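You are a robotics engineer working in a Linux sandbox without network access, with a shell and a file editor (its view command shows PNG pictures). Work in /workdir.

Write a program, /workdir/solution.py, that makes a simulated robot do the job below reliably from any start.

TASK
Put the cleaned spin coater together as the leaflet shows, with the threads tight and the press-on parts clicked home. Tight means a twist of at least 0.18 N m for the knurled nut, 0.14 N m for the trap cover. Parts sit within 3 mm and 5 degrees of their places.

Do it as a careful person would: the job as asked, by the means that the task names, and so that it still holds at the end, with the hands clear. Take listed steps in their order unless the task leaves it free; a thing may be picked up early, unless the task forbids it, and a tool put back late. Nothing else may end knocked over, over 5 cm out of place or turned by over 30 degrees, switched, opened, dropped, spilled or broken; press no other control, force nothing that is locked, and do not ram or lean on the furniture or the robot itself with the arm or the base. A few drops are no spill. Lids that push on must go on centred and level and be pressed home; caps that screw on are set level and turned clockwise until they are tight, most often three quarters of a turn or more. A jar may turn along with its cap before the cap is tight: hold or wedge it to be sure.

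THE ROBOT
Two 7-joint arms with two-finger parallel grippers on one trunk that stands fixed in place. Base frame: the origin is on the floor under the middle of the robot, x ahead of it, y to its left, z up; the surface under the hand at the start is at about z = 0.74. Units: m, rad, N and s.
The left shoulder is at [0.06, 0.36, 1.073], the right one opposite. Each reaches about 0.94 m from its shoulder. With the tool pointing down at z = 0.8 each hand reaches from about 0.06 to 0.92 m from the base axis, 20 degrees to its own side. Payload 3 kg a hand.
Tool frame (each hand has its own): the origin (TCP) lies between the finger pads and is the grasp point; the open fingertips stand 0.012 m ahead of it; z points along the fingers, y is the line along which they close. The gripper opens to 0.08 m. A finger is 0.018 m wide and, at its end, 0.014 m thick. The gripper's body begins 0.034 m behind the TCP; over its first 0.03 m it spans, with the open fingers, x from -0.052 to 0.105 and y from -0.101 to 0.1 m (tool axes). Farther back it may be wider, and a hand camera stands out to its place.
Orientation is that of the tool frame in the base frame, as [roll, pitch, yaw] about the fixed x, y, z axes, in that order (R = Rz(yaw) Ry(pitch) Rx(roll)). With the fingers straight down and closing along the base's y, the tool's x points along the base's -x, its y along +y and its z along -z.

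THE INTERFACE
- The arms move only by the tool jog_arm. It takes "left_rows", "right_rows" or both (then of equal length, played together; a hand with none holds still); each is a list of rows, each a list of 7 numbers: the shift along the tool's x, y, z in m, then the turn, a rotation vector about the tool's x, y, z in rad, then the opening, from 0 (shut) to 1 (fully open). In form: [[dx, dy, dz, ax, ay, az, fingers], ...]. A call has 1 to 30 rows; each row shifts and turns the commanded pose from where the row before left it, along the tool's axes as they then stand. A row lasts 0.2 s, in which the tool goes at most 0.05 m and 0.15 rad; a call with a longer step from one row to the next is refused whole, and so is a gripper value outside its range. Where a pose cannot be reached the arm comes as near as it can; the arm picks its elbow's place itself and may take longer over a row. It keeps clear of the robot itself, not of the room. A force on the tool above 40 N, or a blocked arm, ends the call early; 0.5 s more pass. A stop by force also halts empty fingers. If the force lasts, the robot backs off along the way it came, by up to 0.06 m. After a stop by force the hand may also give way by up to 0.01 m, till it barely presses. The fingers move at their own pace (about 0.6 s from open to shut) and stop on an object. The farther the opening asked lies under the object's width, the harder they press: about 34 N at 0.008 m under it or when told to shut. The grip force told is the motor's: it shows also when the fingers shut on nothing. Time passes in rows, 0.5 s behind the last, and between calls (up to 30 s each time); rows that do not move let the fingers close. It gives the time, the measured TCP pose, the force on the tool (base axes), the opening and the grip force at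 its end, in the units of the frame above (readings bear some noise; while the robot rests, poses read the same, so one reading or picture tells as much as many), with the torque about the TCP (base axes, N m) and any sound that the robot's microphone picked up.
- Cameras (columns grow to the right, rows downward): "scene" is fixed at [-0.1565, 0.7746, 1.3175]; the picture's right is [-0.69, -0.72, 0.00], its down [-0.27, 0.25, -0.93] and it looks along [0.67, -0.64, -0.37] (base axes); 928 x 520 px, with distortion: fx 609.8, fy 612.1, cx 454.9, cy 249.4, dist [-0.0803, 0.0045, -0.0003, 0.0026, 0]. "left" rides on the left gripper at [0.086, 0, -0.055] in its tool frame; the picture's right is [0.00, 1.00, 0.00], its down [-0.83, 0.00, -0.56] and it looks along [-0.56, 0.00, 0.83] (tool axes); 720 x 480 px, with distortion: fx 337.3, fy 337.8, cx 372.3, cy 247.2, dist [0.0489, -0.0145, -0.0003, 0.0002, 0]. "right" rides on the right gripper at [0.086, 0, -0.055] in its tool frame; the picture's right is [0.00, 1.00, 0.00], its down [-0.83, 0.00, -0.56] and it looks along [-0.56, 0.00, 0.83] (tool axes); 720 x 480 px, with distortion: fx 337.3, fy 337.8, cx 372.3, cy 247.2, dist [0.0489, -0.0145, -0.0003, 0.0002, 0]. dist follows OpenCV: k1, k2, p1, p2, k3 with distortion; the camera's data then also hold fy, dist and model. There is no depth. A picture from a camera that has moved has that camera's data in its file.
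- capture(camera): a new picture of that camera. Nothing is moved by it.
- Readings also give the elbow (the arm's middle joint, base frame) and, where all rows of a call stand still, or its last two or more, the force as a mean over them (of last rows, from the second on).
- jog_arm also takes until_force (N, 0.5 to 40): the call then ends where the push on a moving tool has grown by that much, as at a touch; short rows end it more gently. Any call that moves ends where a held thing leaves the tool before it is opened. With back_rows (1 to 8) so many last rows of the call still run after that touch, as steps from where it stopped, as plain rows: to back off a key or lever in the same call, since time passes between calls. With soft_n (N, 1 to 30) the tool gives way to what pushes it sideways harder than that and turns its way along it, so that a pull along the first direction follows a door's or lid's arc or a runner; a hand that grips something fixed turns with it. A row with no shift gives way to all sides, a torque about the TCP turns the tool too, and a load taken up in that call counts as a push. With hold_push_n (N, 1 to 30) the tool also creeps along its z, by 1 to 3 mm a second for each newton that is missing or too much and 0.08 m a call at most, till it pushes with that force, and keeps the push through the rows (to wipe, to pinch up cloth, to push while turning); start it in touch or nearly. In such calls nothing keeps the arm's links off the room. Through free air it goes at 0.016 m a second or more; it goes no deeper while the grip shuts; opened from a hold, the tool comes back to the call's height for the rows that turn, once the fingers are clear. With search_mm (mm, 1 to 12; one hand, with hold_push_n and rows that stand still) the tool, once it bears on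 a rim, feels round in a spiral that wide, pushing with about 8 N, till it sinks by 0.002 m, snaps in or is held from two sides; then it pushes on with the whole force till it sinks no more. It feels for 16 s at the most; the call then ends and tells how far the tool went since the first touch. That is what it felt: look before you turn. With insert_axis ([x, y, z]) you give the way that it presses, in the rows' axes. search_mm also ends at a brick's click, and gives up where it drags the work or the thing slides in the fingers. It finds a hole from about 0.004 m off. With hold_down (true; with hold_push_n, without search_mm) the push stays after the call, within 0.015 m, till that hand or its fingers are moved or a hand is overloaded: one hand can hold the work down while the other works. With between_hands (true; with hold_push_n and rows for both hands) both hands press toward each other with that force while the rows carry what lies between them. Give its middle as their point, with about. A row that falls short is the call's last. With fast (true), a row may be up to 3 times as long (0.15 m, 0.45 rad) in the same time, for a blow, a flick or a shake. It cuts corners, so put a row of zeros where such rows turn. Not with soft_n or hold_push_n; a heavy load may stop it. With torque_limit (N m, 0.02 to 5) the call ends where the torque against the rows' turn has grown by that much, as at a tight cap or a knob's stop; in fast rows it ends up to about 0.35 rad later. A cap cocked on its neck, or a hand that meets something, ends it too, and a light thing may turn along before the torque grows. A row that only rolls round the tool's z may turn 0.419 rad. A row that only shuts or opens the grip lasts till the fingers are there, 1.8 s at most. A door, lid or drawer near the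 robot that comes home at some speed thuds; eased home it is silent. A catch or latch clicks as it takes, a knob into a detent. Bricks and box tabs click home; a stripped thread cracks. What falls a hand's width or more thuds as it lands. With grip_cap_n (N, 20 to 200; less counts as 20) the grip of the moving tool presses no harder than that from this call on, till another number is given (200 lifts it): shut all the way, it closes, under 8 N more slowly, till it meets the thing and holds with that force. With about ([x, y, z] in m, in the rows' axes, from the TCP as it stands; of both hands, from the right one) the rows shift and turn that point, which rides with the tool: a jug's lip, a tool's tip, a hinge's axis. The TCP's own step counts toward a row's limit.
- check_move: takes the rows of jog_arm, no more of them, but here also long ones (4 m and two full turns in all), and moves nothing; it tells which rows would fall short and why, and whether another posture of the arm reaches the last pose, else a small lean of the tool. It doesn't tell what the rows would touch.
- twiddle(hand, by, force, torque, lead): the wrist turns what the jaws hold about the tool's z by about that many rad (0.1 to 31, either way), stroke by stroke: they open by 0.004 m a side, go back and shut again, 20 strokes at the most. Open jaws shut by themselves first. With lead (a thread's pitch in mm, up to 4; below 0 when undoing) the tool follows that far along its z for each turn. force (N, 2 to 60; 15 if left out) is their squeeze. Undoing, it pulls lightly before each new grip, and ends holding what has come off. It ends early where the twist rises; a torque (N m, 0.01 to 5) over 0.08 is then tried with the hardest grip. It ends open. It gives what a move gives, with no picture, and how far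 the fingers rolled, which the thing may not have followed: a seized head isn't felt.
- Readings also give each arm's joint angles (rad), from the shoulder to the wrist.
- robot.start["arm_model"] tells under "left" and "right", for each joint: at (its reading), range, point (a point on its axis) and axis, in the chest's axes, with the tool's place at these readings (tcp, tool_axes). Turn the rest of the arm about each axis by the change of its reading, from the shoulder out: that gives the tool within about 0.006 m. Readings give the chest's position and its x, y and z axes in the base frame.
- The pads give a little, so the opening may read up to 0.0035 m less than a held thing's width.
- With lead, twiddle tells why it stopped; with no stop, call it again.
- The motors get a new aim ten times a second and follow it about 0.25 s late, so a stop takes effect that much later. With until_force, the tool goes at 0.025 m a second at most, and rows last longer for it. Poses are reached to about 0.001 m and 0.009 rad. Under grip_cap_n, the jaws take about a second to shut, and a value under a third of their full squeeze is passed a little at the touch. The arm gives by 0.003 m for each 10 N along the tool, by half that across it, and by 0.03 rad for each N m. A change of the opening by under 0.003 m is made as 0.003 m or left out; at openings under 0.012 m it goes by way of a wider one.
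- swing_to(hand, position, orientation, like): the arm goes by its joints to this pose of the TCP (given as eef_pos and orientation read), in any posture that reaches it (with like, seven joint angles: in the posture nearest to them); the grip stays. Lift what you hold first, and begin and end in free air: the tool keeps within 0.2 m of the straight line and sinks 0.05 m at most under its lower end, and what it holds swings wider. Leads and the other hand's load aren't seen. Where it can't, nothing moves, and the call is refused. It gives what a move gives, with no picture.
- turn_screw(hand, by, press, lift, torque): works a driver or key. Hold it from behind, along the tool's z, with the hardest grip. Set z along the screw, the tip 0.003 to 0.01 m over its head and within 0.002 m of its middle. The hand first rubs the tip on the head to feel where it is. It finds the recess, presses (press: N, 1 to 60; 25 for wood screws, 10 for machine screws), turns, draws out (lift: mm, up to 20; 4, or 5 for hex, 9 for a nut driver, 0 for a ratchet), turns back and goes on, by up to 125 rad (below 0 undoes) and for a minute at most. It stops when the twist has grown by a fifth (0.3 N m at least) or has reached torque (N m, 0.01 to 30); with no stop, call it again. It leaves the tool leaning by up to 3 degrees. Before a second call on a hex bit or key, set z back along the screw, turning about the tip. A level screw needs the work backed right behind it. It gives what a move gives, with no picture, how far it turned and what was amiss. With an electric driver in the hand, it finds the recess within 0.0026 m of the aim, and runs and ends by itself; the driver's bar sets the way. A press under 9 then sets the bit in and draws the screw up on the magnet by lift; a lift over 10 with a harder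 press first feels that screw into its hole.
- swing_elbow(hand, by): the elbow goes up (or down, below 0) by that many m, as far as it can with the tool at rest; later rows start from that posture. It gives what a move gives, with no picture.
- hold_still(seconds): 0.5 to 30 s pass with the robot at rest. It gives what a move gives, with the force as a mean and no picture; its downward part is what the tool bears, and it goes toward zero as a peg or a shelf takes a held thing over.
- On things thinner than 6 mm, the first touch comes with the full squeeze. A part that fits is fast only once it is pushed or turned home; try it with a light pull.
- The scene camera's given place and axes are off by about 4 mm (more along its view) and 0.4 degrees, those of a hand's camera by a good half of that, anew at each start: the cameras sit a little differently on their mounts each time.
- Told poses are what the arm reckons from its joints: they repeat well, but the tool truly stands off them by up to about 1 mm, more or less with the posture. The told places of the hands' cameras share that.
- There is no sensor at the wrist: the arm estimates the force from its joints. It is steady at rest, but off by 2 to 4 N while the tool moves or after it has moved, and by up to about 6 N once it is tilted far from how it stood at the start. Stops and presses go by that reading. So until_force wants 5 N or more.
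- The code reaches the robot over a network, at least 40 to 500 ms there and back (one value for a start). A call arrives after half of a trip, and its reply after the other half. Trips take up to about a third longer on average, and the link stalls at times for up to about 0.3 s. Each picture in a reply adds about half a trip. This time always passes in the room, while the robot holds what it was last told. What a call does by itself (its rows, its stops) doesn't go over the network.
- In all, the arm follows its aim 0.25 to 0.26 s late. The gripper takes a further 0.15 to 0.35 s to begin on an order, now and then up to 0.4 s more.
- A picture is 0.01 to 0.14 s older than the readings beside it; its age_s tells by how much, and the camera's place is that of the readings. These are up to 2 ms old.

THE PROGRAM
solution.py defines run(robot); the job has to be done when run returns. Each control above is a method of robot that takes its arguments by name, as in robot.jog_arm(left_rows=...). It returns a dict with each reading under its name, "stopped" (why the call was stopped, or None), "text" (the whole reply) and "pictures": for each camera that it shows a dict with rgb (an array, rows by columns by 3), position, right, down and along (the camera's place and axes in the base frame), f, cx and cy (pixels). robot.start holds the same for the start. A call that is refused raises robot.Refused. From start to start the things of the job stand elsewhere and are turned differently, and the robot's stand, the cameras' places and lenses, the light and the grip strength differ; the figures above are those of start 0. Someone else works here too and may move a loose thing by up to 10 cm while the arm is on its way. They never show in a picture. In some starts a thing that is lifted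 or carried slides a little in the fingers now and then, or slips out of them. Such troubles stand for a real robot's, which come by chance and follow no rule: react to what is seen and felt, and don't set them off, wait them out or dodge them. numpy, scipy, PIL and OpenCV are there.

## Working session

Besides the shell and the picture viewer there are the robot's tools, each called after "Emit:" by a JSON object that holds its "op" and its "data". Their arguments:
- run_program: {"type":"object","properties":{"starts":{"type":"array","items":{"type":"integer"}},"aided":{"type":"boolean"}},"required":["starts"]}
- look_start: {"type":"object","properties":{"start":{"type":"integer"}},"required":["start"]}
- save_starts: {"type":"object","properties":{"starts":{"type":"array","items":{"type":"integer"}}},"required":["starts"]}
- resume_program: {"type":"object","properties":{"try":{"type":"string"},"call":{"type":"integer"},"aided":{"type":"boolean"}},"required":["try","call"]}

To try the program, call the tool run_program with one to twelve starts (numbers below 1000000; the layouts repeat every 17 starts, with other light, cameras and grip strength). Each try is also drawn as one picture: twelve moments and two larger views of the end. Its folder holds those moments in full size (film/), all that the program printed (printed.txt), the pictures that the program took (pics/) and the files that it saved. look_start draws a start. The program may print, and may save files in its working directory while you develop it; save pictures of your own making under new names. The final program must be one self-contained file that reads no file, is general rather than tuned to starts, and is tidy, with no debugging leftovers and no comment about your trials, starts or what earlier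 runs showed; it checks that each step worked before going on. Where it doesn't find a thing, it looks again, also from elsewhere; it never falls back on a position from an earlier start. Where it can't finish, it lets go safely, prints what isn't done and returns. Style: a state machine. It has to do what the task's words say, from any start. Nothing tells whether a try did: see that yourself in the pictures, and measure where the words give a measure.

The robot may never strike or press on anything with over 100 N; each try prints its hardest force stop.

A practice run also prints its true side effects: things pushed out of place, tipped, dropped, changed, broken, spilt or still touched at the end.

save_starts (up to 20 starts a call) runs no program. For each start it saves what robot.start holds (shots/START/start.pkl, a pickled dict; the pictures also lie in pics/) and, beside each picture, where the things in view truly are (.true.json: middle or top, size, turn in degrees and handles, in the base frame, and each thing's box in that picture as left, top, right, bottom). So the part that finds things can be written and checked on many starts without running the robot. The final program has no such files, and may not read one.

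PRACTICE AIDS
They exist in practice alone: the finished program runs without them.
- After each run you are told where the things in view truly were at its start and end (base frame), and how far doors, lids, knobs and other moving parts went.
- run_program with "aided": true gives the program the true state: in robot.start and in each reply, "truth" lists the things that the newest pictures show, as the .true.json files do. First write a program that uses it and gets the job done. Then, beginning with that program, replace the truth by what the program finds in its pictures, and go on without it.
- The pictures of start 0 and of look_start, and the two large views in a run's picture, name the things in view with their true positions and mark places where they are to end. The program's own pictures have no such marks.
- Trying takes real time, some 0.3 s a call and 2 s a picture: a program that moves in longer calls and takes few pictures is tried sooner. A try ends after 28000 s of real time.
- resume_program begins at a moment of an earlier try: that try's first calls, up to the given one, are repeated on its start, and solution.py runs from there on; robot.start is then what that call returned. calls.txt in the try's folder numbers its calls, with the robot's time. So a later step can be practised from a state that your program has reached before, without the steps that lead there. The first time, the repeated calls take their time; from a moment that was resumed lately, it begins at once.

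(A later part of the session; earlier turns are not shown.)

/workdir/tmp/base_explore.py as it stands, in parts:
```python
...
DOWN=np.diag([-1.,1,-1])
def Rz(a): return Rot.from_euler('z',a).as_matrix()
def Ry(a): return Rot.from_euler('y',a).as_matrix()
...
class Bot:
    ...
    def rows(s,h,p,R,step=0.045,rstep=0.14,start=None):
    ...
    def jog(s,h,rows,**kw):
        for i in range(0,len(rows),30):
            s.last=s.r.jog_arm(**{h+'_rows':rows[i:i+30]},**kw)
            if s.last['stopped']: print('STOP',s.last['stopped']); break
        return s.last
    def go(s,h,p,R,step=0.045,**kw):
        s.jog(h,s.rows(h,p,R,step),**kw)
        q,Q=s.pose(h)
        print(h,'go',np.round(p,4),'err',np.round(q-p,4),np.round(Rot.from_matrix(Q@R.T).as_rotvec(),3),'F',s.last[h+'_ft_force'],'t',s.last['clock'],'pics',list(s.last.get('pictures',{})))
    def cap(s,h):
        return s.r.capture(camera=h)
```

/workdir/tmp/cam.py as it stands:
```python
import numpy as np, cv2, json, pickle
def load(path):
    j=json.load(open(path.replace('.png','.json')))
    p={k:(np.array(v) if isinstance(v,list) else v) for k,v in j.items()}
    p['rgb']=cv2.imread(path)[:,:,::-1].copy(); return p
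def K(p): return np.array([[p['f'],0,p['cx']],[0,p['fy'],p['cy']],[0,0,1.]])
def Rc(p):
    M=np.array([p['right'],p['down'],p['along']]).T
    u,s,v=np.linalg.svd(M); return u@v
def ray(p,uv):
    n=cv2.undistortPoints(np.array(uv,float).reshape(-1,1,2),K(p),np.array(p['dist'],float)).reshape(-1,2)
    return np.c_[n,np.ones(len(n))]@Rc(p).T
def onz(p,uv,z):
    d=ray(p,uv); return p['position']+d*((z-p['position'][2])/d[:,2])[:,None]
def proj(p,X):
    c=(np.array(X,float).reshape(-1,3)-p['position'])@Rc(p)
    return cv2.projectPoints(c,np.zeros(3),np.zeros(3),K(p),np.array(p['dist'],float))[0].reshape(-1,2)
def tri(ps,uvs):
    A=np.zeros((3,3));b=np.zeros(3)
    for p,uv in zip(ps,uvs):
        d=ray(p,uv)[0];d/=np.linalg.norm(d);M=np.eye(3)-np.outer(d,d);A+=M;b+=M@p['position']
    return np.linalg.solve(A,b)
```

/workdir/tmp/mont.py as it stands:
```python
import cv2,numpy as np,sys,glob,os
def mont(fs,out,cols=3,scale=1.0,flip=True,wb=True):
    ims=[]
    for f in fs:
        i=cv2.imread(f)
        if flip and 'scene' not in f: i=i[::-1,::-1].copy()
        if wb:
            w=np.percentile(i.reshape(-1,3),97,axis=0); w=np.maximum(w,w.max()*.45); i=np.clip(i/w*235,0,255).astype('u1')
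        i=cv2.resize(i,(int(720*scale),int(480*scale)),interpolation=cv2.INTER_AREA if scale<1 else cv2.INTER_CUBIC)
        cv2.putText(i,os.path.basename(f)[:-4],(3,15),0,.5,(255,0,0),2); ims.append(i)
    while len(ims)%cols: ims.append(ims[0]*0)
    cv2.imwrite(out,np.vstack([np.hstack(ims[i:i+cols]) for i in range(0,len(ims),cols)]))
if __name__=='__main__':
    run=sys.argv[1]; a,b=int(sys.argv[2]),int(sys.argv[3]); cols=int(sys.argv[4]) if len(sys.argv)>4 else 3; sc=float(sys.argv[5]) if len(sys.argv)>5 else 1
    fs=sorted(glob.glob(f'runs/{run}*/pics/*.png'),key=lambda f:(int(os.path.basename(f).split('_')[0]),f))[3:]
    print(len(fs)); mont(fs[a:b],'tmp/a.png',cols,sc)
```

View /workdir/tmp/a.png

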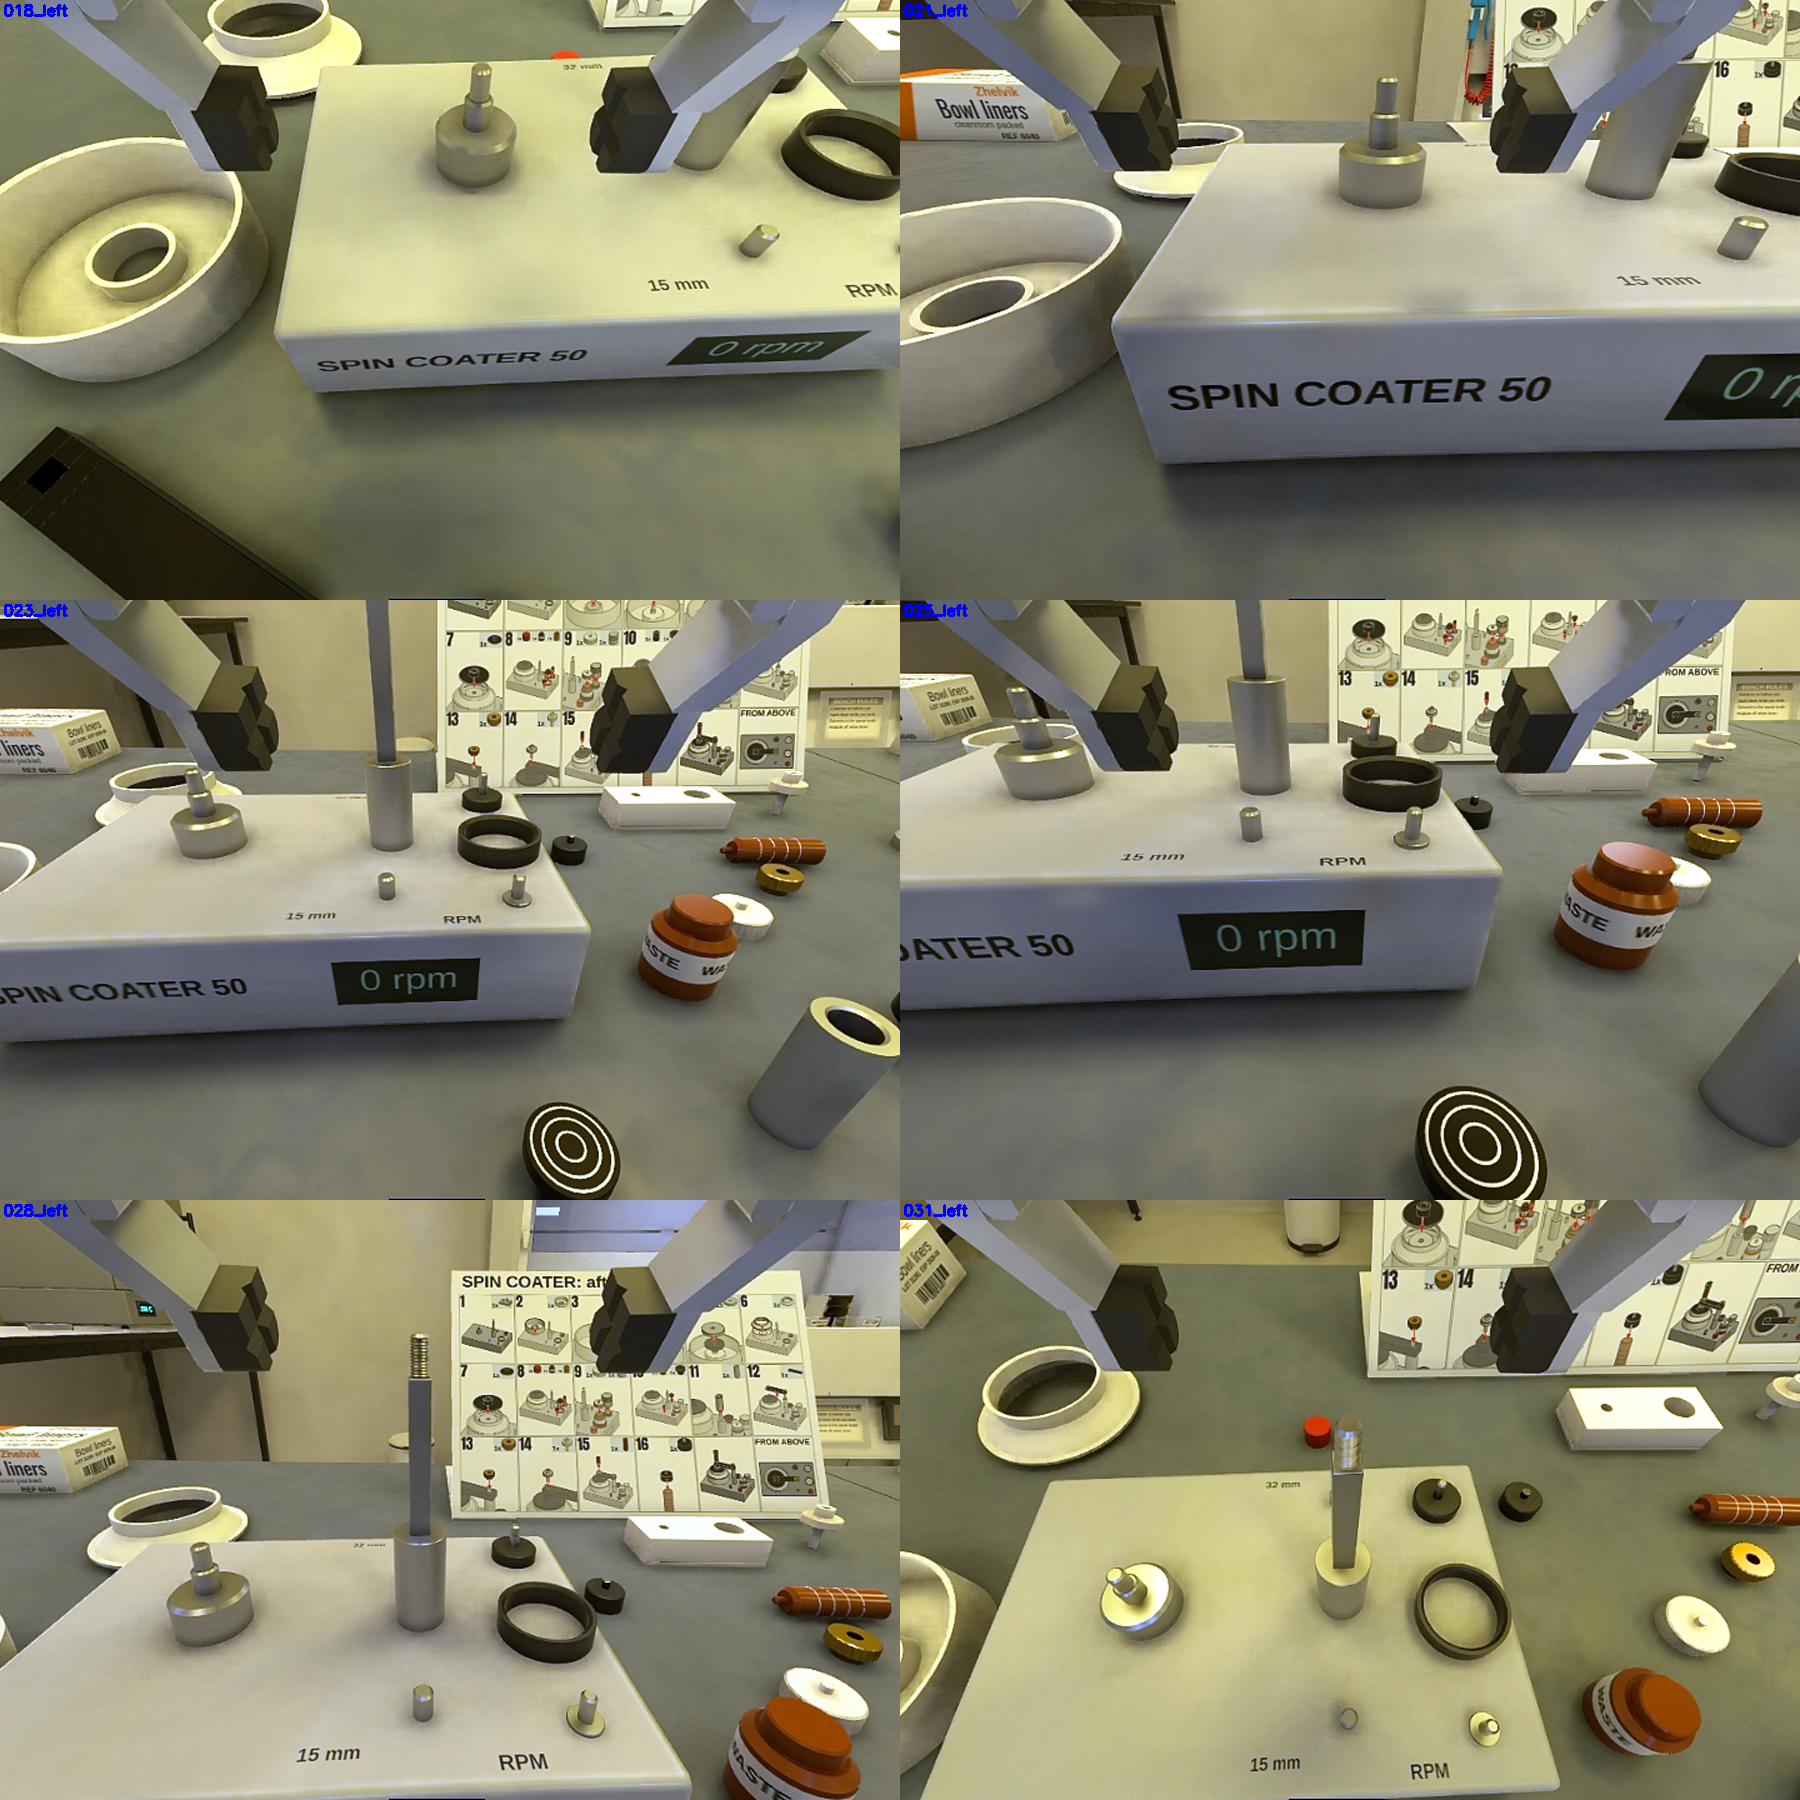

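```bash
cd /workdir; python3 - <<'E'
import sys; sys.path.insert(0,'tmp')
from mont import *
mont([f'runs/005_start9/pics/{n}.png' for n in ('038_right','041_right','044_right','046_right','054_right','051_left')],'tmp/a.png',2,1.25)
E
```

```text
(no output)
```

View /workdir/tmp/a.png

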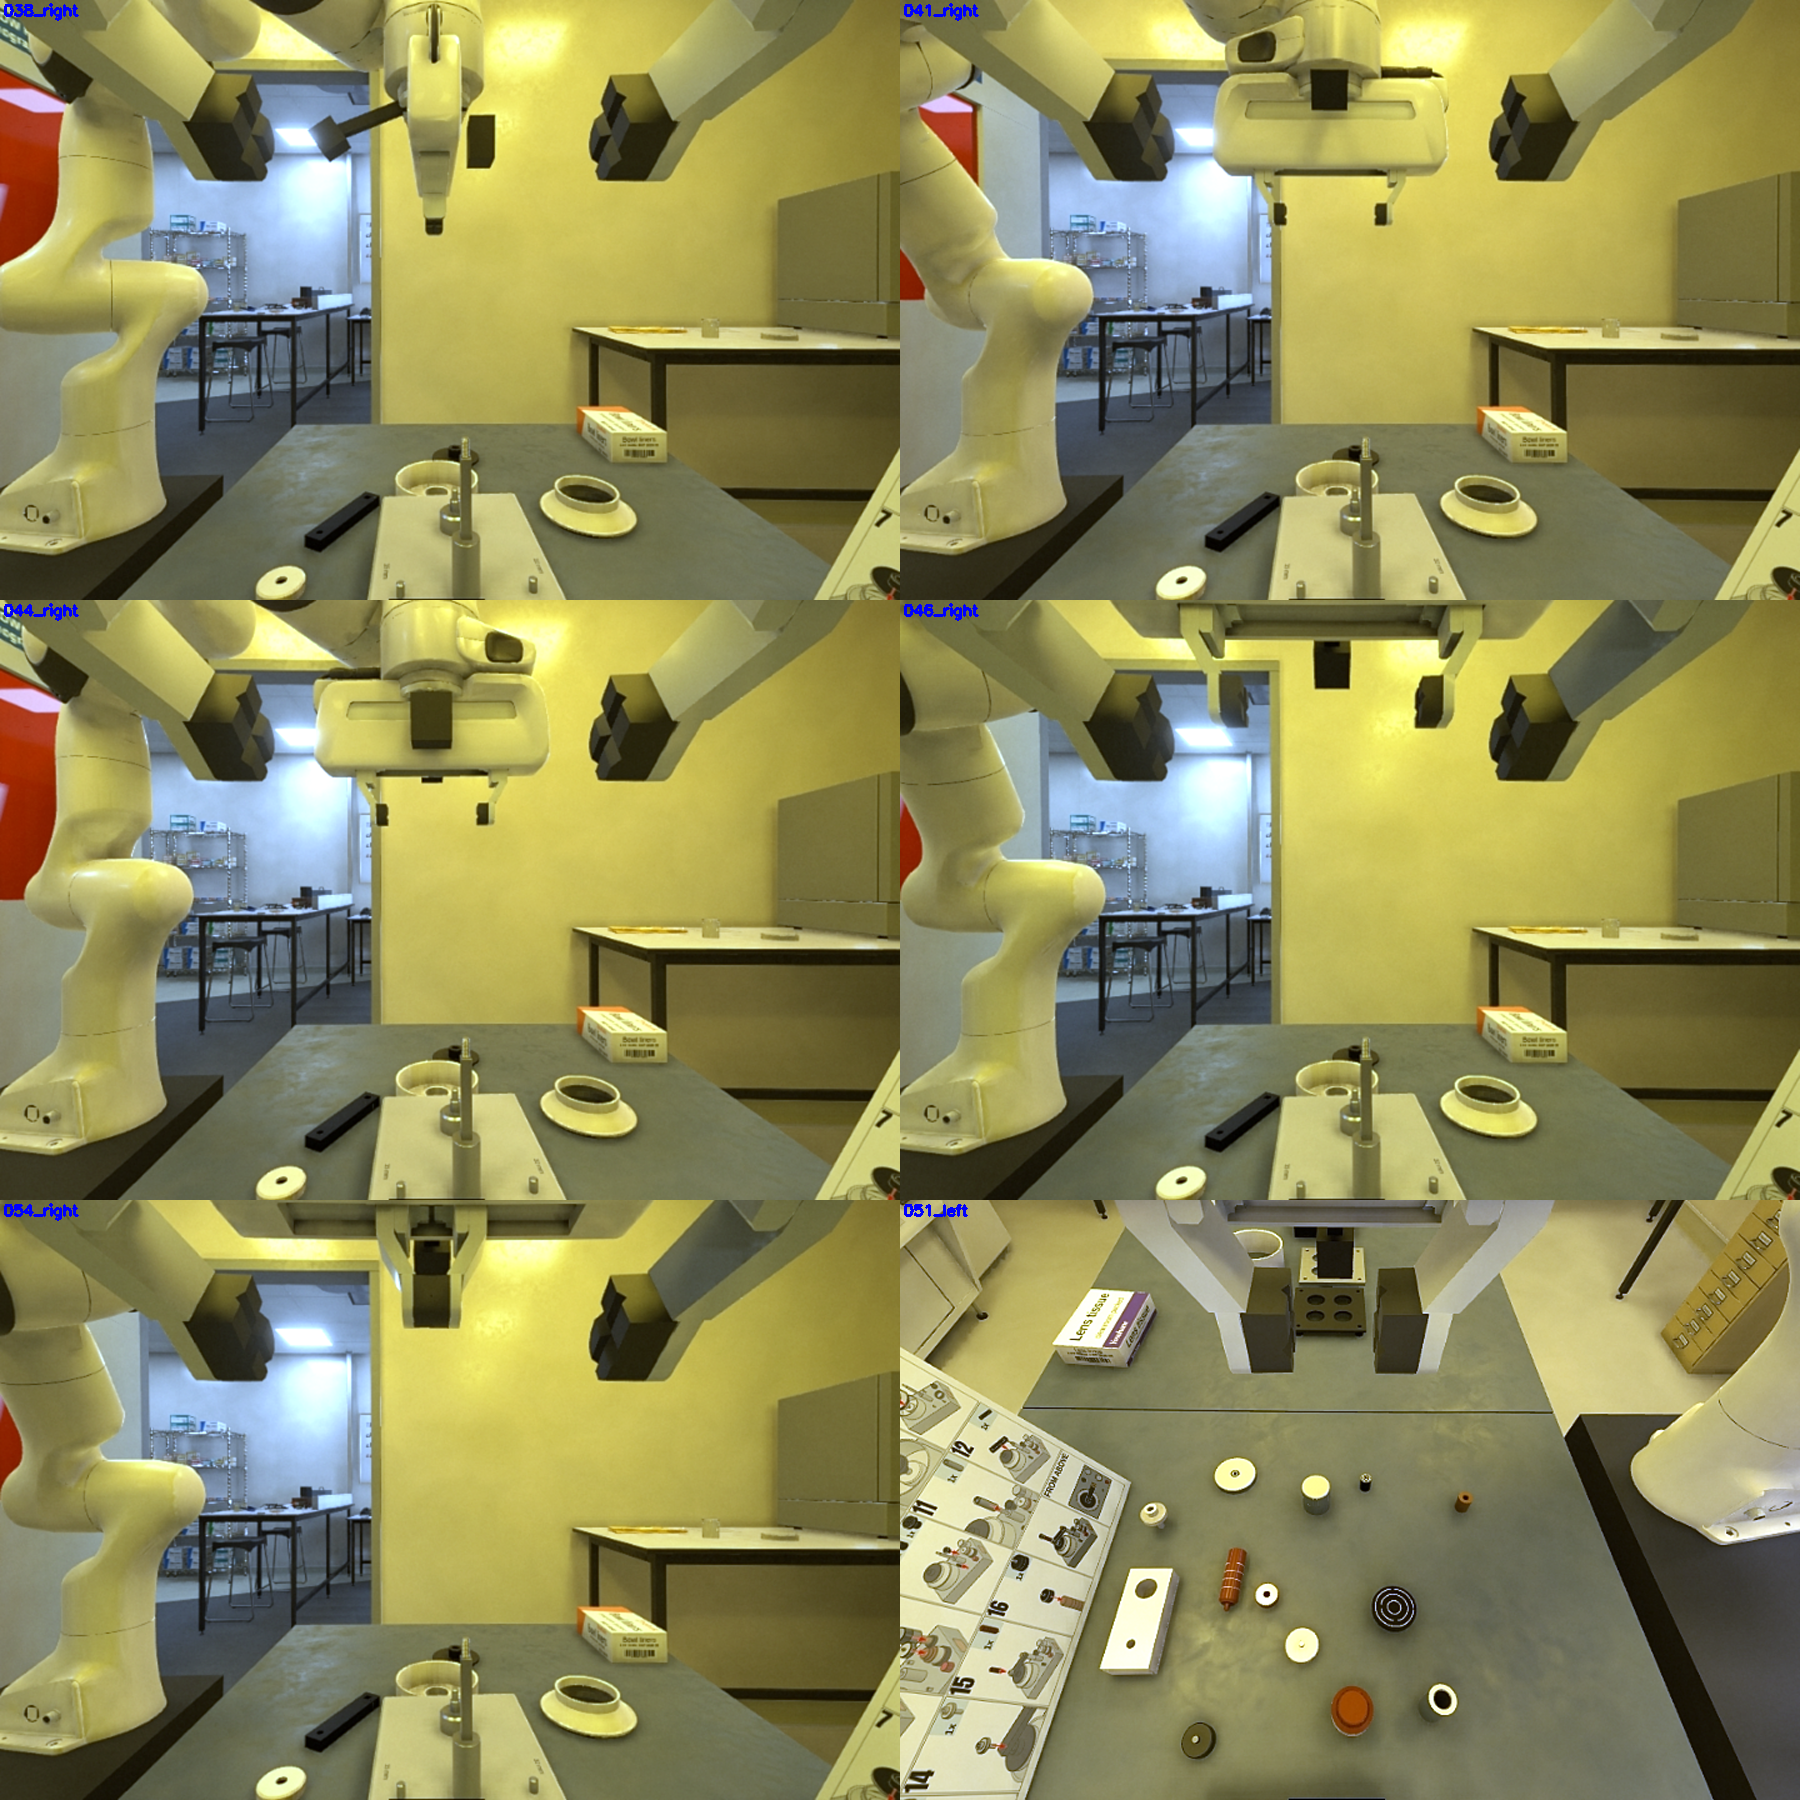

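```bash
cd /workdir; cat > tmp/ba.py <<'E'
import sys,glob; sys.path.insert(0,'tmp')
from cam import *
from scipy.optimize import least_squares
from scipy.spatial.transform import Rotation as Rot
def corr(p,x):
    q=dict(p); R=Rc(p); q['position']=p['position']+R@x[:3]; R2=R@Rot.from_rotvec(x[3:6]).as_matrix()
    q['right'],q['down'],q['along']=R2.T; return q
def calib(P):
    sift=cv2.SIFT_create(contrastThreshold=0.02); F=[]
    for p in P:
        m=np.full((480,720),255,'u1'); m[330:]=0
        k,d=sift.detectAndCompute(cv2.cvtColor(p['rgb'],cv2.COLOR_RGB2GRAY),m)
        F.append((np.array([a.pt for a in k])-0.25,d))
    M=[]
    for i in range(len(P)):
        for j in range(i):
            if np.linalg.norm(P[i]['position']-P[j]['position'])<0.02: continue
            m=[a for a,b in cv2.BFMatcher().knnMatch(F[i][1],F[j][1],k=2) if a.distance<0.7*b.distance]
            if len(m)<3: continue
            M.append([i,j,F[i][0][[a.queryIdx for a in m]],F[j][0][[a.trainIdx for a in m]]])
    def res(x,split=False):
        Q=[corr(p,x) for p in P]; out=[]
        for i,j,a,b in M:
            da=ray(Q[i],a);db=ray(Q[j],b);t=Q[j]['position']-Q[i]['position']
            na=np.cross(t,da);nb=np.cross(t,db)
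            out.append((na*db).sum(1)/np.sqrt((na**2).sum(1)+(nb**2).sum(1))*337)
        return out if split else np.concatenate(out)
    x=np.zeros(6)
    for th in (12,3,1.5):
        for m,r in zip(M,res(x,True)):
            k=abs(r)<th; m[2]=m[2][k]; m[3]=m[3][k]
        M[:]=[m for m in M if len(m[2])]
        s=least_squares(res,x,loss='soft_l1',f_scale=.3,x_scale=1e-3); x=s.x
    print('n',len(s.fun),'med',np.median(abs(s.fun)),'x',np.round(x*1000,2),'sd',np.round(np.sqrt(np.diag(np.linalg.inv(s.jac.T@s.jac)))*300,2))
    return x
E
python3 - <<'E'
import sys,glob; sys.path.insert(0,'tmp')
from ba import *
np.set_printoptions(suppress=True,precision=4,linewidth=150)
fs=sorted(glob.glob('runs/005_start9/pics/*_left.png'))[:-2]+sorted(glob.glob('runs/003_start9/pics/*_left.png'))[1:]
x=calib([load(f) for f in fs])
off={'018':(0,0),'021':(900,0),'023':(0,600),'025':(900,600),'028':(0,1200),'031':(900,1200),'051':(900,1200)}
P={k:corr(load(f'runs/005_start9/pics/{k}_left.png'),x) for k in off}
f=lambda k,u,v:(719.5-(u-off[k][0]+.5)/1.25,479.5-(v-off[k][1]+.5)/1.25)
pts={'spindle':{'018':(482,67),'021':(1387,79),'023':(193,771),'025':(1017,690),'028':(202,1546),'031':(1117,1574)},
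'post':{'028':(420,1336),'031':(1348,1422)},
'peg15':{'018':(768,231),'021':(1751,221),'023':(387,875),'025':(1251,811),'028':(423,1688),'031':(1349,1719)},
'rpm':{'023':(520,877),'025':(1416,811),'028':(589,1693),'031':(1490,1727)},
'trap':{'023':(482,773),'025':(1374,717),'028':(515,1526),'031':(1441,1484)},
'ring':{'023':(500,830),'025':(1393,767),'028':(548,1612),'031':(1465,1612)},
'FL':{'018':(321,68),'031':(1050,1481),'021':(1224,143)},'NR':{'031':(1559,1790),'023':(589,929),'025':(1501,873)},'NL':{'018':(275,331),'021':(1112,319)},'foot':{'018':(316,393),'021':(1160,464)}}
c=np.array([.578,.143,.74]); Rb=Rot.from_euler('z',-87,degrees=True).as_matrix()
for n,d in pts.items():
    X=tri([P[k] for k in d],[f(k,*d[k]) for k in d]); print(n,X,(X-c)@Rb*1000)
for n,k,uv,z in (('cover','051',(1315,1488),.78),('cap','051',(1302,1644),.755),('head','051',(1198,1739),.755),('knob','031',(1317,1428),.758),('stand','051',(1140,1615),.765)):
    print(n,onz(P[k],f(k,*uv),z))
E
```

```text
n 2478 med 0.15120949184895766 x [-0.12  0.11 -3.53  1.72  1.06 -4.5 ] sd [0.07 0.1  0.06 0.21 0.15 0.11]
spindle [0.5764 0.2012 0.8473] [-58.1555   1.4932 107.3011]
post [0.5825 0.0966 0.9428] [ 46.6106   2.0291 202.8126]
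peg15 [0.5211 0.0936 0.8149] [ 46.3573 -59.4558  74.87  ]
rpm [0.5178 0.0306 0.8166] [109.1111 -65.9929  76.5723]
trap [0.6413 0.037  0.8263] [109.2073  57.6561  86.2699]
ring [0.5676 0.0333 0.8173] [108.9849 -16.1097  77.2572]
FL [0.6601 0.2871 0.8019] [-139.5708   89.4926   61.8825]
NR [0.4954 0.0024 0.8028] [136.1061 -89.8804  62.7927]
NL [0.4845 0.2775 0.8027] [-139.2099  -86.3056   62.6765]
foot [0.4812 0.2753 0.7478] [-137.2237  -89.7824    7.8426]
cover [[ 0.5733 -0.3208  0.78  ]]
cap [[ 0.5826 -0.1333  0.755 ]]
head [[ 0.6774 -0.0467  0.755 ]]
knob [[0.747 0.115 0.758]]
stand [[ 0.7598 -0.1615  0.765 ]]
```

```bash
cd /workdir; python3 - <<'E'
import sys,glob; sys.path.insert(0,'tmp')
from ba import *
np.set_printoptions(suppress=True,precision=4,linewidth=150)
fs=sorted(glob.glob('runs/004_start9/pics/*_right.png'))+['runs/005_start9/pics/038_right.png']
x=calib([load(f) for f in fs])
# rectify onto planes through the left tool
def rect(p,o,ax,S=4000,rng=(-.13,.13,-.2,.03)):
    U,V=np.meshgrid(np.arange(rng[0],rng[1],1/S),np.arange(rng[2],rng[3],1/S))
    X=np.array(o)+U[...,None]*np.array(ax)+V[...,None]*np.array([0,0,-1])
    m=proj(p,X).reshape(*U.shape,2).astype('f4')
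    im=cv2.remap(p['rgb'],m[...,0],m[...,1],cv2.INTER_CUBIC).astype(float)
    w=np.percentile(im.reshape(-1,3),95,axis=0); im=np.clip(im/w*235,0,255).astype('u1')[:,:,::-1].copy()
    for u in np.arange(-.12,.13,.02):
        cv2.line(im,(int((u-rng[0])*S),0),(int((u-rng[0])*S),9999),(255,0,0),1); cv2.putText(im,'%d'%round(u*1000),(int((u-rng[0])*S),12),0,.4,(0,0,255))
    for v in np.arange(-.2,.03,.02):
        cv2.line(im,(0,int((v-rng[2])*S)),(9999,int((v-rng[2])*S)),(255,0,0),1); cv2.putText(im,'%d'%round(v*1000),(0,int((v-rng[2])*S)),0,.4,(0,0,255))
    return im
a=corr(load('runs/005_start9/pics/038_right.png'),x); b=corr(load('runs/005_start9/pics/044_right.png'),x)
cv2.imwrite('tmp/a.png',np.hstack([rect(a,[.5518,.0804,1.1497],[-1,0,0],3600),rect(b,[.5503,.0801,1.1509],[1,0,0],3600)]))
E
```

```text
n 3428 med 0.19814430921241843 x [-2.94  1.03 -2.16 -3.37  2.01 -0.06] sd [0.79 0.34 0.09 0.2  0.11 0.04]
```

View /workdir/tmp/a.png

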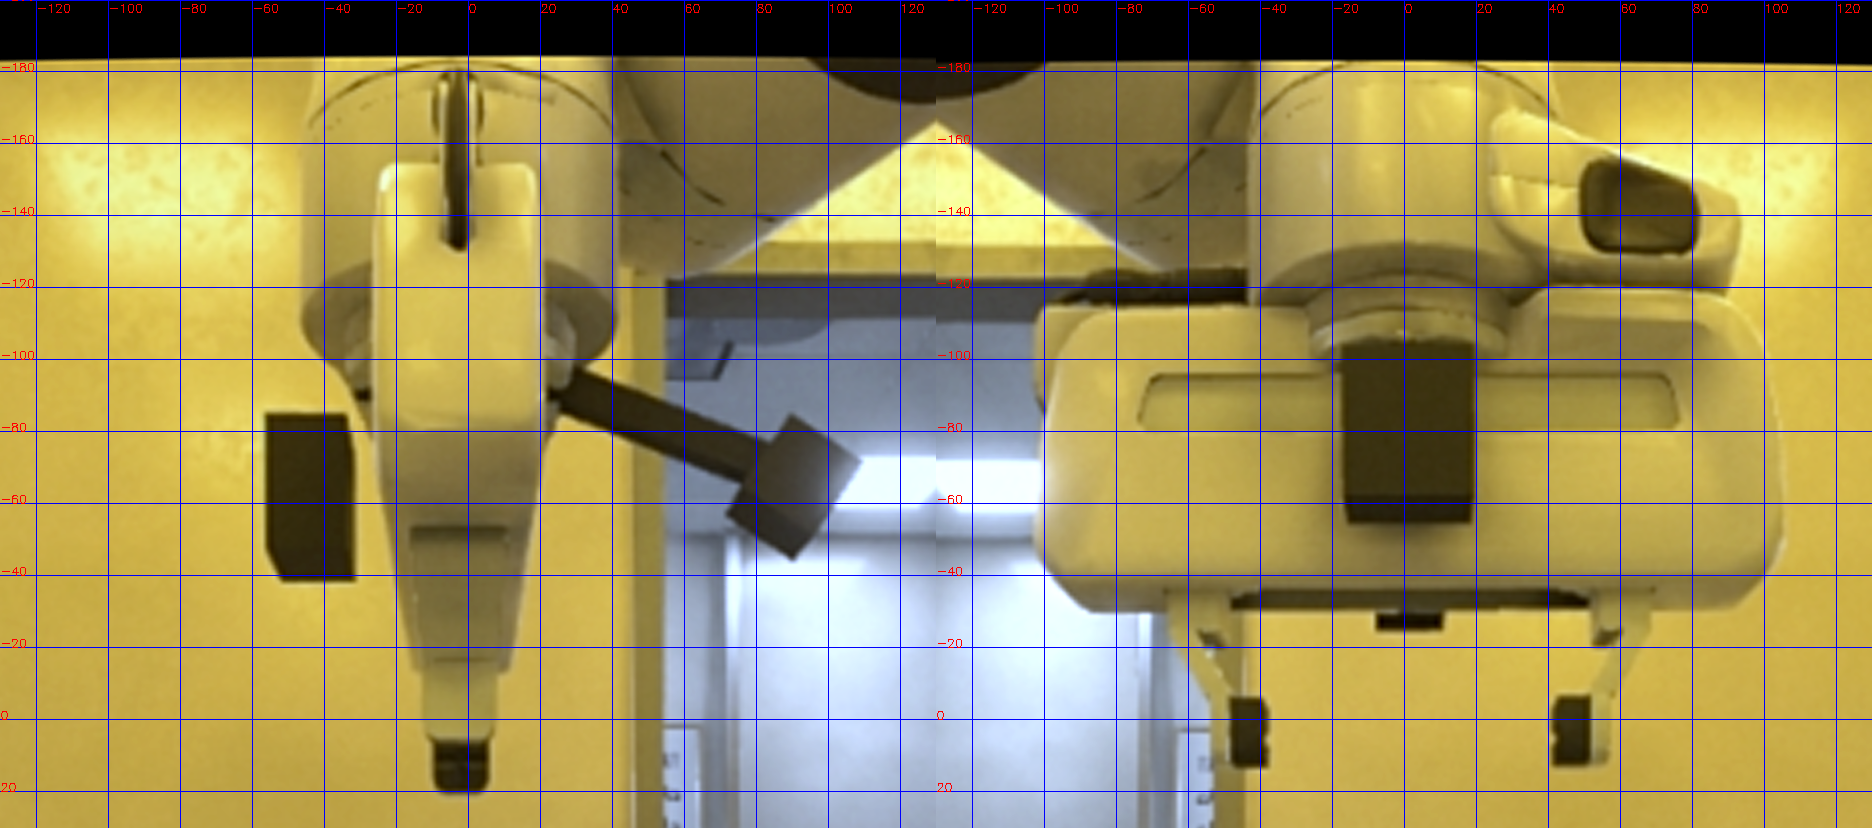

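```bash
cd /workdir
cat > tmp/coll.py <<'E'
def _box(x0,x1,y0,y1,z0,z1,s=6):
    g=[np.linspace(a,b,max(2,int(abs(b-a)/s)+1)) for a,b in ((x0,x1),(y0,y1),(z0,z1))]
    return np.stack(np.meshgrid(*g),-1).reshape(-1,3)
def hand_points(w):
    h=w*500; P=[_box(-20,20,-102,102,-34,-34),_box(-52,-30,-15,15,-40,-40),_box(78,107,-13,13,-44,-44),_box(20,80,-8,8,-65,-65),_box(-44,44,-90,90,-110,-110,12)]
    for s in (-1,1):
        P+=[_box(-9,9,s*h,s*(h+14),12,12,4),_box(-10,10,s*h,s*(h+20),-10,-10,4),_box(-10,10,s*h,s*(h+27),-22,-22,4)]
    return np.vstack(P)/1000
def clearance(P,obs):
    best=1
    for o in obs:
        if o[0]=='c': d=np.hypot(P[:,0]-o[1],P[:,1]-o[2])-o[3]; top=o[4]
        else:
            q=np.abs((P[:,:2]-o[1:3])@Rz(o[3])[:2,:2])-np.array(o[4:6]); d=np.where(q.max(1)<0,q.max(1),np.linalg.norm(np.maximum(q,0),axis=1)); top=o[6]
        best=min(best,np.maximum(d,P[:,2]-top).min())
    return best
E
cat tmp/base_explore.py tmp/coll.py > solution.py; cat >> solution.py <<'E'
# name: x,y,radius,height,grip width,tcp height
T={'bowl':(.555,.381,.065,.042,.044,.018),'ring':(.781,.348,.067,.039,.076,.040),'lid':(.594,.547,.047,.027,.028,.022),'guard':(.377,.192,.026,.012,.052,.0135),
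'arm':(.422,.325,.014,.016,.028,.0135),
'adapter':(.688,-.367,.029,.01,.058,.0135),'sleeve':(.449,-.076,.0125,.058,.025,.052),'filter':(.774,-.287,.015,.044,.03,.034),'bronze':(.376,-.32,.009,.024,.018,.02),
'jar':(.531,-.07,.02,.05,.04,.032),'medium':(.425,.022,.016,.022,.032,.021),'small':(.506,-.351,.0075,.022,.015,.019),'large':(.481,-.173,.025,.022,.05,.021),'nut':(.626,-.189,.0135,.016,.027,.014),
'syringe':(.669,-.209,.011,.022,.022,.014),'cover':(.5733,-.3208,.018,.042,.036,.036),'cap':(.5826,-.1333,.019,.018,.038,.0135),'head':(.6774,-.0467,.014,.02,.028,.0135),'knob':(.747,.115,.011,.018,.022,.014)}
def run(robot):
    b=Bot(robot)
    b.go('right',[0.45,-0.45,1.1],DOWN); b.go('left',[0.45,0.45,1.1],DOWN)
    for n,(x,y,r,hh,w,gz) in T.items():
        h='left' if y>0 else 'right'; o='right' if y>0 else 'left'; sg=1 if y>0 else -1
        obs=[('c',v[0],v[1],v[2],.74+v[3]) for k,v in T.items() if k!=n]+[('b',.578,.143,np.radians(-87),.14,.09,.805),('c',.5825,.0966,.013,.945),('c',.5676,.0333,.026,.82),('c',.6413,.037,.016,.83),('c',.5178,.0306,.008,.82),('c',.576,.201,.018,.85),('b',.93,-.143,0,.1,.21,.85),('b',.76,-.16,0,.022,.052,.77)]
        op=min(.08,w+.016); hp=hand_points(op); p=np.array([x,y,.74+gz])
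        yaws=np.radians(np.arange(-90,91,10))
        if n=='arm': yaws=np.radians([62])
        if n=='syringe': yaws=np.radians([87,-93])
        sc=[min(.02,clearance(hp@(Rz(a)@DOWN).T+p,obs))-abs(a)*.002 for a in yaws]; yaw=yaws[int(np.argmax(sc))]; R=Rz(yaw)@DOWN
        print('==',n,h,np.degrees(yaw),max(sc))
        b.open[h]=op/.08
        q=lambda *a,**k: b.jog(h,b.rows(h,*a),**k)
        q([x,y,1.0],R); q(p+[0,0,.05],R); b.cap(h); q(p,R,.01,until_force=10)
        b.open[h]=0.; r=b.jog(h,[[0,0,0,0,0,0,0.]]); print('  grip',r[h+'_opening'],r[h+'_gripper_force'],r[h+'_ft_force'],np.round(np.array(r[h+'_eef_pos'])-p,4),r['clock'])
        q([x,y,1.0],R); print('  up',b.last[h+'_opening'],b.last[h+'_ft_force']); b.cap(h)
        if n not in ('syringe',):
            Rs=Rz(-sg*np.pi/2)@Ry(-0.9)@DOWN
            q([.45,sg*.16,1.15],DOWN); q([.45,sg*(.06 if r_small(n) else .11),1.15],Rs)
            Ro=Rz(sg*np.pi/2)@Ry(-1.1)@DOWN
            b.jog(o,b.rows(o,[.45,-sg*.03,1.15],Ro)); b.cap(o)
            b.jog(o,b.rows(o,[.45,-sg*.35,1.15],DOWN))
            q([.45,sg*.16,1.15],DOWN)
        q([x,y,1.0],R); q(p+[0,0,.02],R); q(p,R,.01,until_force=10); b.open[h]=op/.08; b.jog(h,[[0,0,0,0,0,0,b.open[h]]]); q([x,y,1.0],R); q([.45,sg*.4,1.1],DOWN)
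def r_small(n): return n not in ('bowl','ring','lid','arm')
E
```

```text
(no output)
```

Emit:
{"op": "run_program", "data": {"starts": [9]}}

```text
start 9: the program ran to its end; ended at 803 s after 357 calls; force stops 1, the hardest at 40 N; side effects: none; picture: runs/006_start9/film.png
truly, at the start (base frame, m): coater base middle [0.578, 0.143, 0.842], turned -87.0 degrees; catch bowl middle [0.555, 0.381, 0.761], turned -90.0 degrees; spindle guard middle [0.377, 0.192, 0.746], turned -5.0 degrees; fragment adapter middle [0.688, -0.367, 0.745], turned -125.0 degrees; splash ring middle [0.781, 0.348, 0.759], turned -104.0 degrees; coater lid middle [0.594, 0.547, 0.753], turned -77.0 degrees; post sleeve middle [0.449, -0.076, 0.769], turned -3.0 degrees; dispense arm middle [0.422, 0.325, 0.748], turned 62.0 degrees; syringe filter middle [0.774, -0.287, 0.762], turned -78.0 degrees; bronze element middle [0.376, -0.32, 0.752], turned 34.0 degrees; waste jar middle [0.531, -0.07, 0.765], turned -52.0 degrees; medium chuck middle [0.425, 0.022, 0.751], turned -135.0 degrees; small chuck middle [0.506, -0.351, 0.751], turned -126.0 degrees; large chuck middle [0.481, -0.173, 0.751], turned 30.0 degrees; knurled nut middle [0.626, -0.189, 0.748], turned -175.0 degrees; resist syringe middle [0.669, -0.209, 0.751], turned 87.0 degrees
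truly, at the end (base frame, m): coater base middle [0.578, 0.143, 0.842], turned -87.0 degrees; catch bowl middle [0.556, 0.381, 0.761], turned -90.0 degrees; spindle guard middle [0.377, 0.192, 0.746], turned -5.0 degrees; fragment adapter middle [0.688, -0.367, 0.745], turned -125.0 degrees; splash ring middle [0.505, 0.429, 0.786], turned -110.0 degrees; coater lid middle [0.594, 0.548, 0.753], turned -77.0 degrees; post sleeve middle [0.449, -0.076, 0.769], turned -2.0 degrees; dispense arm middle [0.327, 0.322, 0.748], turned 65.0 degrees; syringe filter middle [0.774, -0.286, 0.762], turned -78.0 degrees; bronze element middle [0.376, -0.321, 0.752], turned 34.0 degrees; waste jar middle [0.531, -0.071, 0.765], turned -52.0 degrees; medium chuck middle [0.425, 0.023, 0.751], turned -135.0 degrees; small chuck middle [0.505, -0.352, 0.751], turned -126.0 degrees; large chuck middle [0.482, -0.173, 0.751], turned 30.0 degrees; knurled nut middle [0.626, -0.189, 0.748], turned -175.0 degrees; resist syringe middle [0.671, -0.208, 0.751], turned -3.0 degrees
stopped in row 6 (left hand): the force on the tool changed by as much as was asked; the commanded pose now lies on the row's line, as far along as the tool got
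  grip 0.0 33.0 [-0.8, -1.4, 2.6] [-0.0004 -0.0001  0.015 ] 191.1
  up 0.0 [0.3, 0.5, 0.1]
STOP stopped in row 2 (left hand): the force on the tool passed its limit at 40 N (the readings are from after the stop); the commanded pose is now the measured one
== adapter right 10.0 0.019650934149601135
  grip 0.0563 43.1 [-0.6, 0.4, 0.6] [-0.0001 -0.0004 -0.0009] 234.1
  up 0.0563 [-1.1, 0.6, -0.7]
== sleeve right 0.0 0.02
  grip 0.0241 43.1 [-0.9, 0.2, -0.7] [-0.0001  0.0003  0.    ] 277.5
  up 0.0241 [-1.0, 0.7, -1.2]
== filter right 0.0 0.003999999999999976
  grip 0.0286 43.4 [-1.3, 0.5, -0.2] [ 0.0004 -0.0002 -0.0001] 319.2
  up 0.0286 [-0.7, 0.6, -1.9]
== bronze right 0.0 0.02
  grip 0.0166 43.2 [-0.9, 1.1, 0.0] [0.0011 0.     0.0003] 363.3
  up 0.0166 [-0.7, 0.4, -1.0]
== jar right 59.99999999999999 0.011679069315703087
  grip 0.0391 43.5 [-1.9, 1.9, -1.3] [0.     0.0006 0.0003] 406.9
  up 0.0391 [-0.8, 0.7, -1.2]
== medium left 40.0 0.010716919752120382
  grip 0.0304 42.7 [0.4, -0.9, -0.1] [0.0002 0.0002 0.0001] 449.6
  up 0.0304 [0.7, -0.4, -0.4]
== small right 0.0 0.017000000000000015
  grip 0.0142 42.6 [-1.5, -0.4, 0.2] [ 0.0002 -0.0004  0.0009] 490.9
  up 0.0142 [-0.7, 0.7, -0.6]
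STOP stopped in row 3 (right hand): the force on the tool changed by as much as was asked; the commanded pose now lies on the row's line, as far along as the tool got
== large right 50.0 0.018254670748005672
  grip 0.0488 42.5 [-1.1, 0.7, -0.1] [ 0.0005 -0.0009 -0.0003] 530.2
  up 0.0488 [-0.9, 1.6, -1.2]
== nut right -10.0 0.019650934149601135
  grip 0.0261 43.2 [-0.9, -0.1, 0.6] [ 0.0004 -0.0008  0.0004] 574.2
  up 0.0261 [-1.3, -0.2, -1.3]
== syringe right 87.0 -0.0025080698224330977
  grip 0.0205 43.2 [-0.6, 0.8, -0.7] [ 0.0002 -0.0007  0.0001] 618.5
  up 0.0203 [-0.6, -1.1, -0.5]
== cover right 0.0 0.02
  grip 0.0364 43.8 [-0.4, 0.7, -0.1] [-0.0002  0.0005  0.0003] 643.1
  up 0.0364 [-1.8, 0.1, -1.8]
== cap right -10.0 0.019650934149601135
  grip 0.0349 43.1 [-0.6, 1.2, -1.7] [ 0.     -0.0005  0.0002] 684.6
  up 0.0349 [-0.6, 0.7, -0.8]
== head right -20.0 0.00016929124945950873
  grip 0.0275 42.5 [-1.2, 0.3, -0.4] [ 0.0006  0.0004 -0.0006] 728.2
  up 0.0275 [-0.3, 0.9, -0.8]
== knob left 0.0 -0.007000000000000006
  grip 0.0229 42.8 [-0.3, -0.6, 1.0] [-0.001   0.     -0.0001] 769.7
  up 0.0229 [-0.5, -1.3, 0.2]
```

```bash
cd /workdir; head -24 runs/006_start9/printed.txt | cut -c1-200; python3 tmp/mont.py 006 0 15 3 0.9
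```

```text
right go [ 0.45 -0.45  1.1 ] err [-0.0005  0.0004  0.0005] [ 0.002 -0.002  0.001] F [0.0, 0.7, 1.1] t 2.1 pics []
left go [0.45 0.45 1.1 ] err [ 0.0005 -0.0004 -0.0002] [0.001 0.    0.   ] F [0.3, -0.1, -0.4] t 4.9 pics []
== bowl left -50.0 0.018254670748005672
  grip 0.0428 43.7 [1.3, 0.4, 0.7] [-0.0005 -0.0005 -0.001 ] 15.3
  up 0.0428 [1.6, 0.7, -1.8]
== ring left 0.0 0.02
STOP stopped in row 5 (left hand): the force on the tool changed by as much as was asked; the commanded pose now lies on the row's line, as far along as the tool got
  grip 0.0 29.2 [0.7, 0.5, 0.4] [ 0.0003 -0.0002  0.0119] 59.7
  up 0.0 [-0.1, -0.9, -0.4]
== lid left 29.999999999999996 0.018952802448803402
  grip 0.0281 43.0 [0.4, 0.2, 1.4] [ 0.0001 -0.0007  0.0006] 106.8
  up 0.0281 [1.2, -1.4, -1.2]
== guard left 0.0 0.02
  grip 0.0508 42.7 [-0.5, -0.8, 1.3] [0.0008 0.0003 0.    ] 151.9
  up 0.0508 [-0.3, -0.6, 0.1]
== arm left 62.0 -0.01966420827247304
STOP stopped in row 6 (left hand): the force on the tool changed by as much as was asked; the commanded pose now lies on the row's line, as far along as the tool got
  grip 0.0 33.0 [-0.8, -1.4, 2.6] [-0.0004 -0.0001  0.015 ] 191.1
  up 0.0 [0.3, 0.5, 0.1]
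STOP stopped in row 2 (left hand): the force on the tool passed its limit at 40 N (the readings are from after the stop); the commanded pose is now the measured one
== adapter right 10.0 0.019650934149601135
  grip 0.0563 43.1 [-0.6, 0.4, 0.6] [-0.0001 -0.0004 -0.0009] 234.1
  up 0.0563 [-1.1, 0.6, -0.7]
== sleeve right 0.0 0.02
56
```

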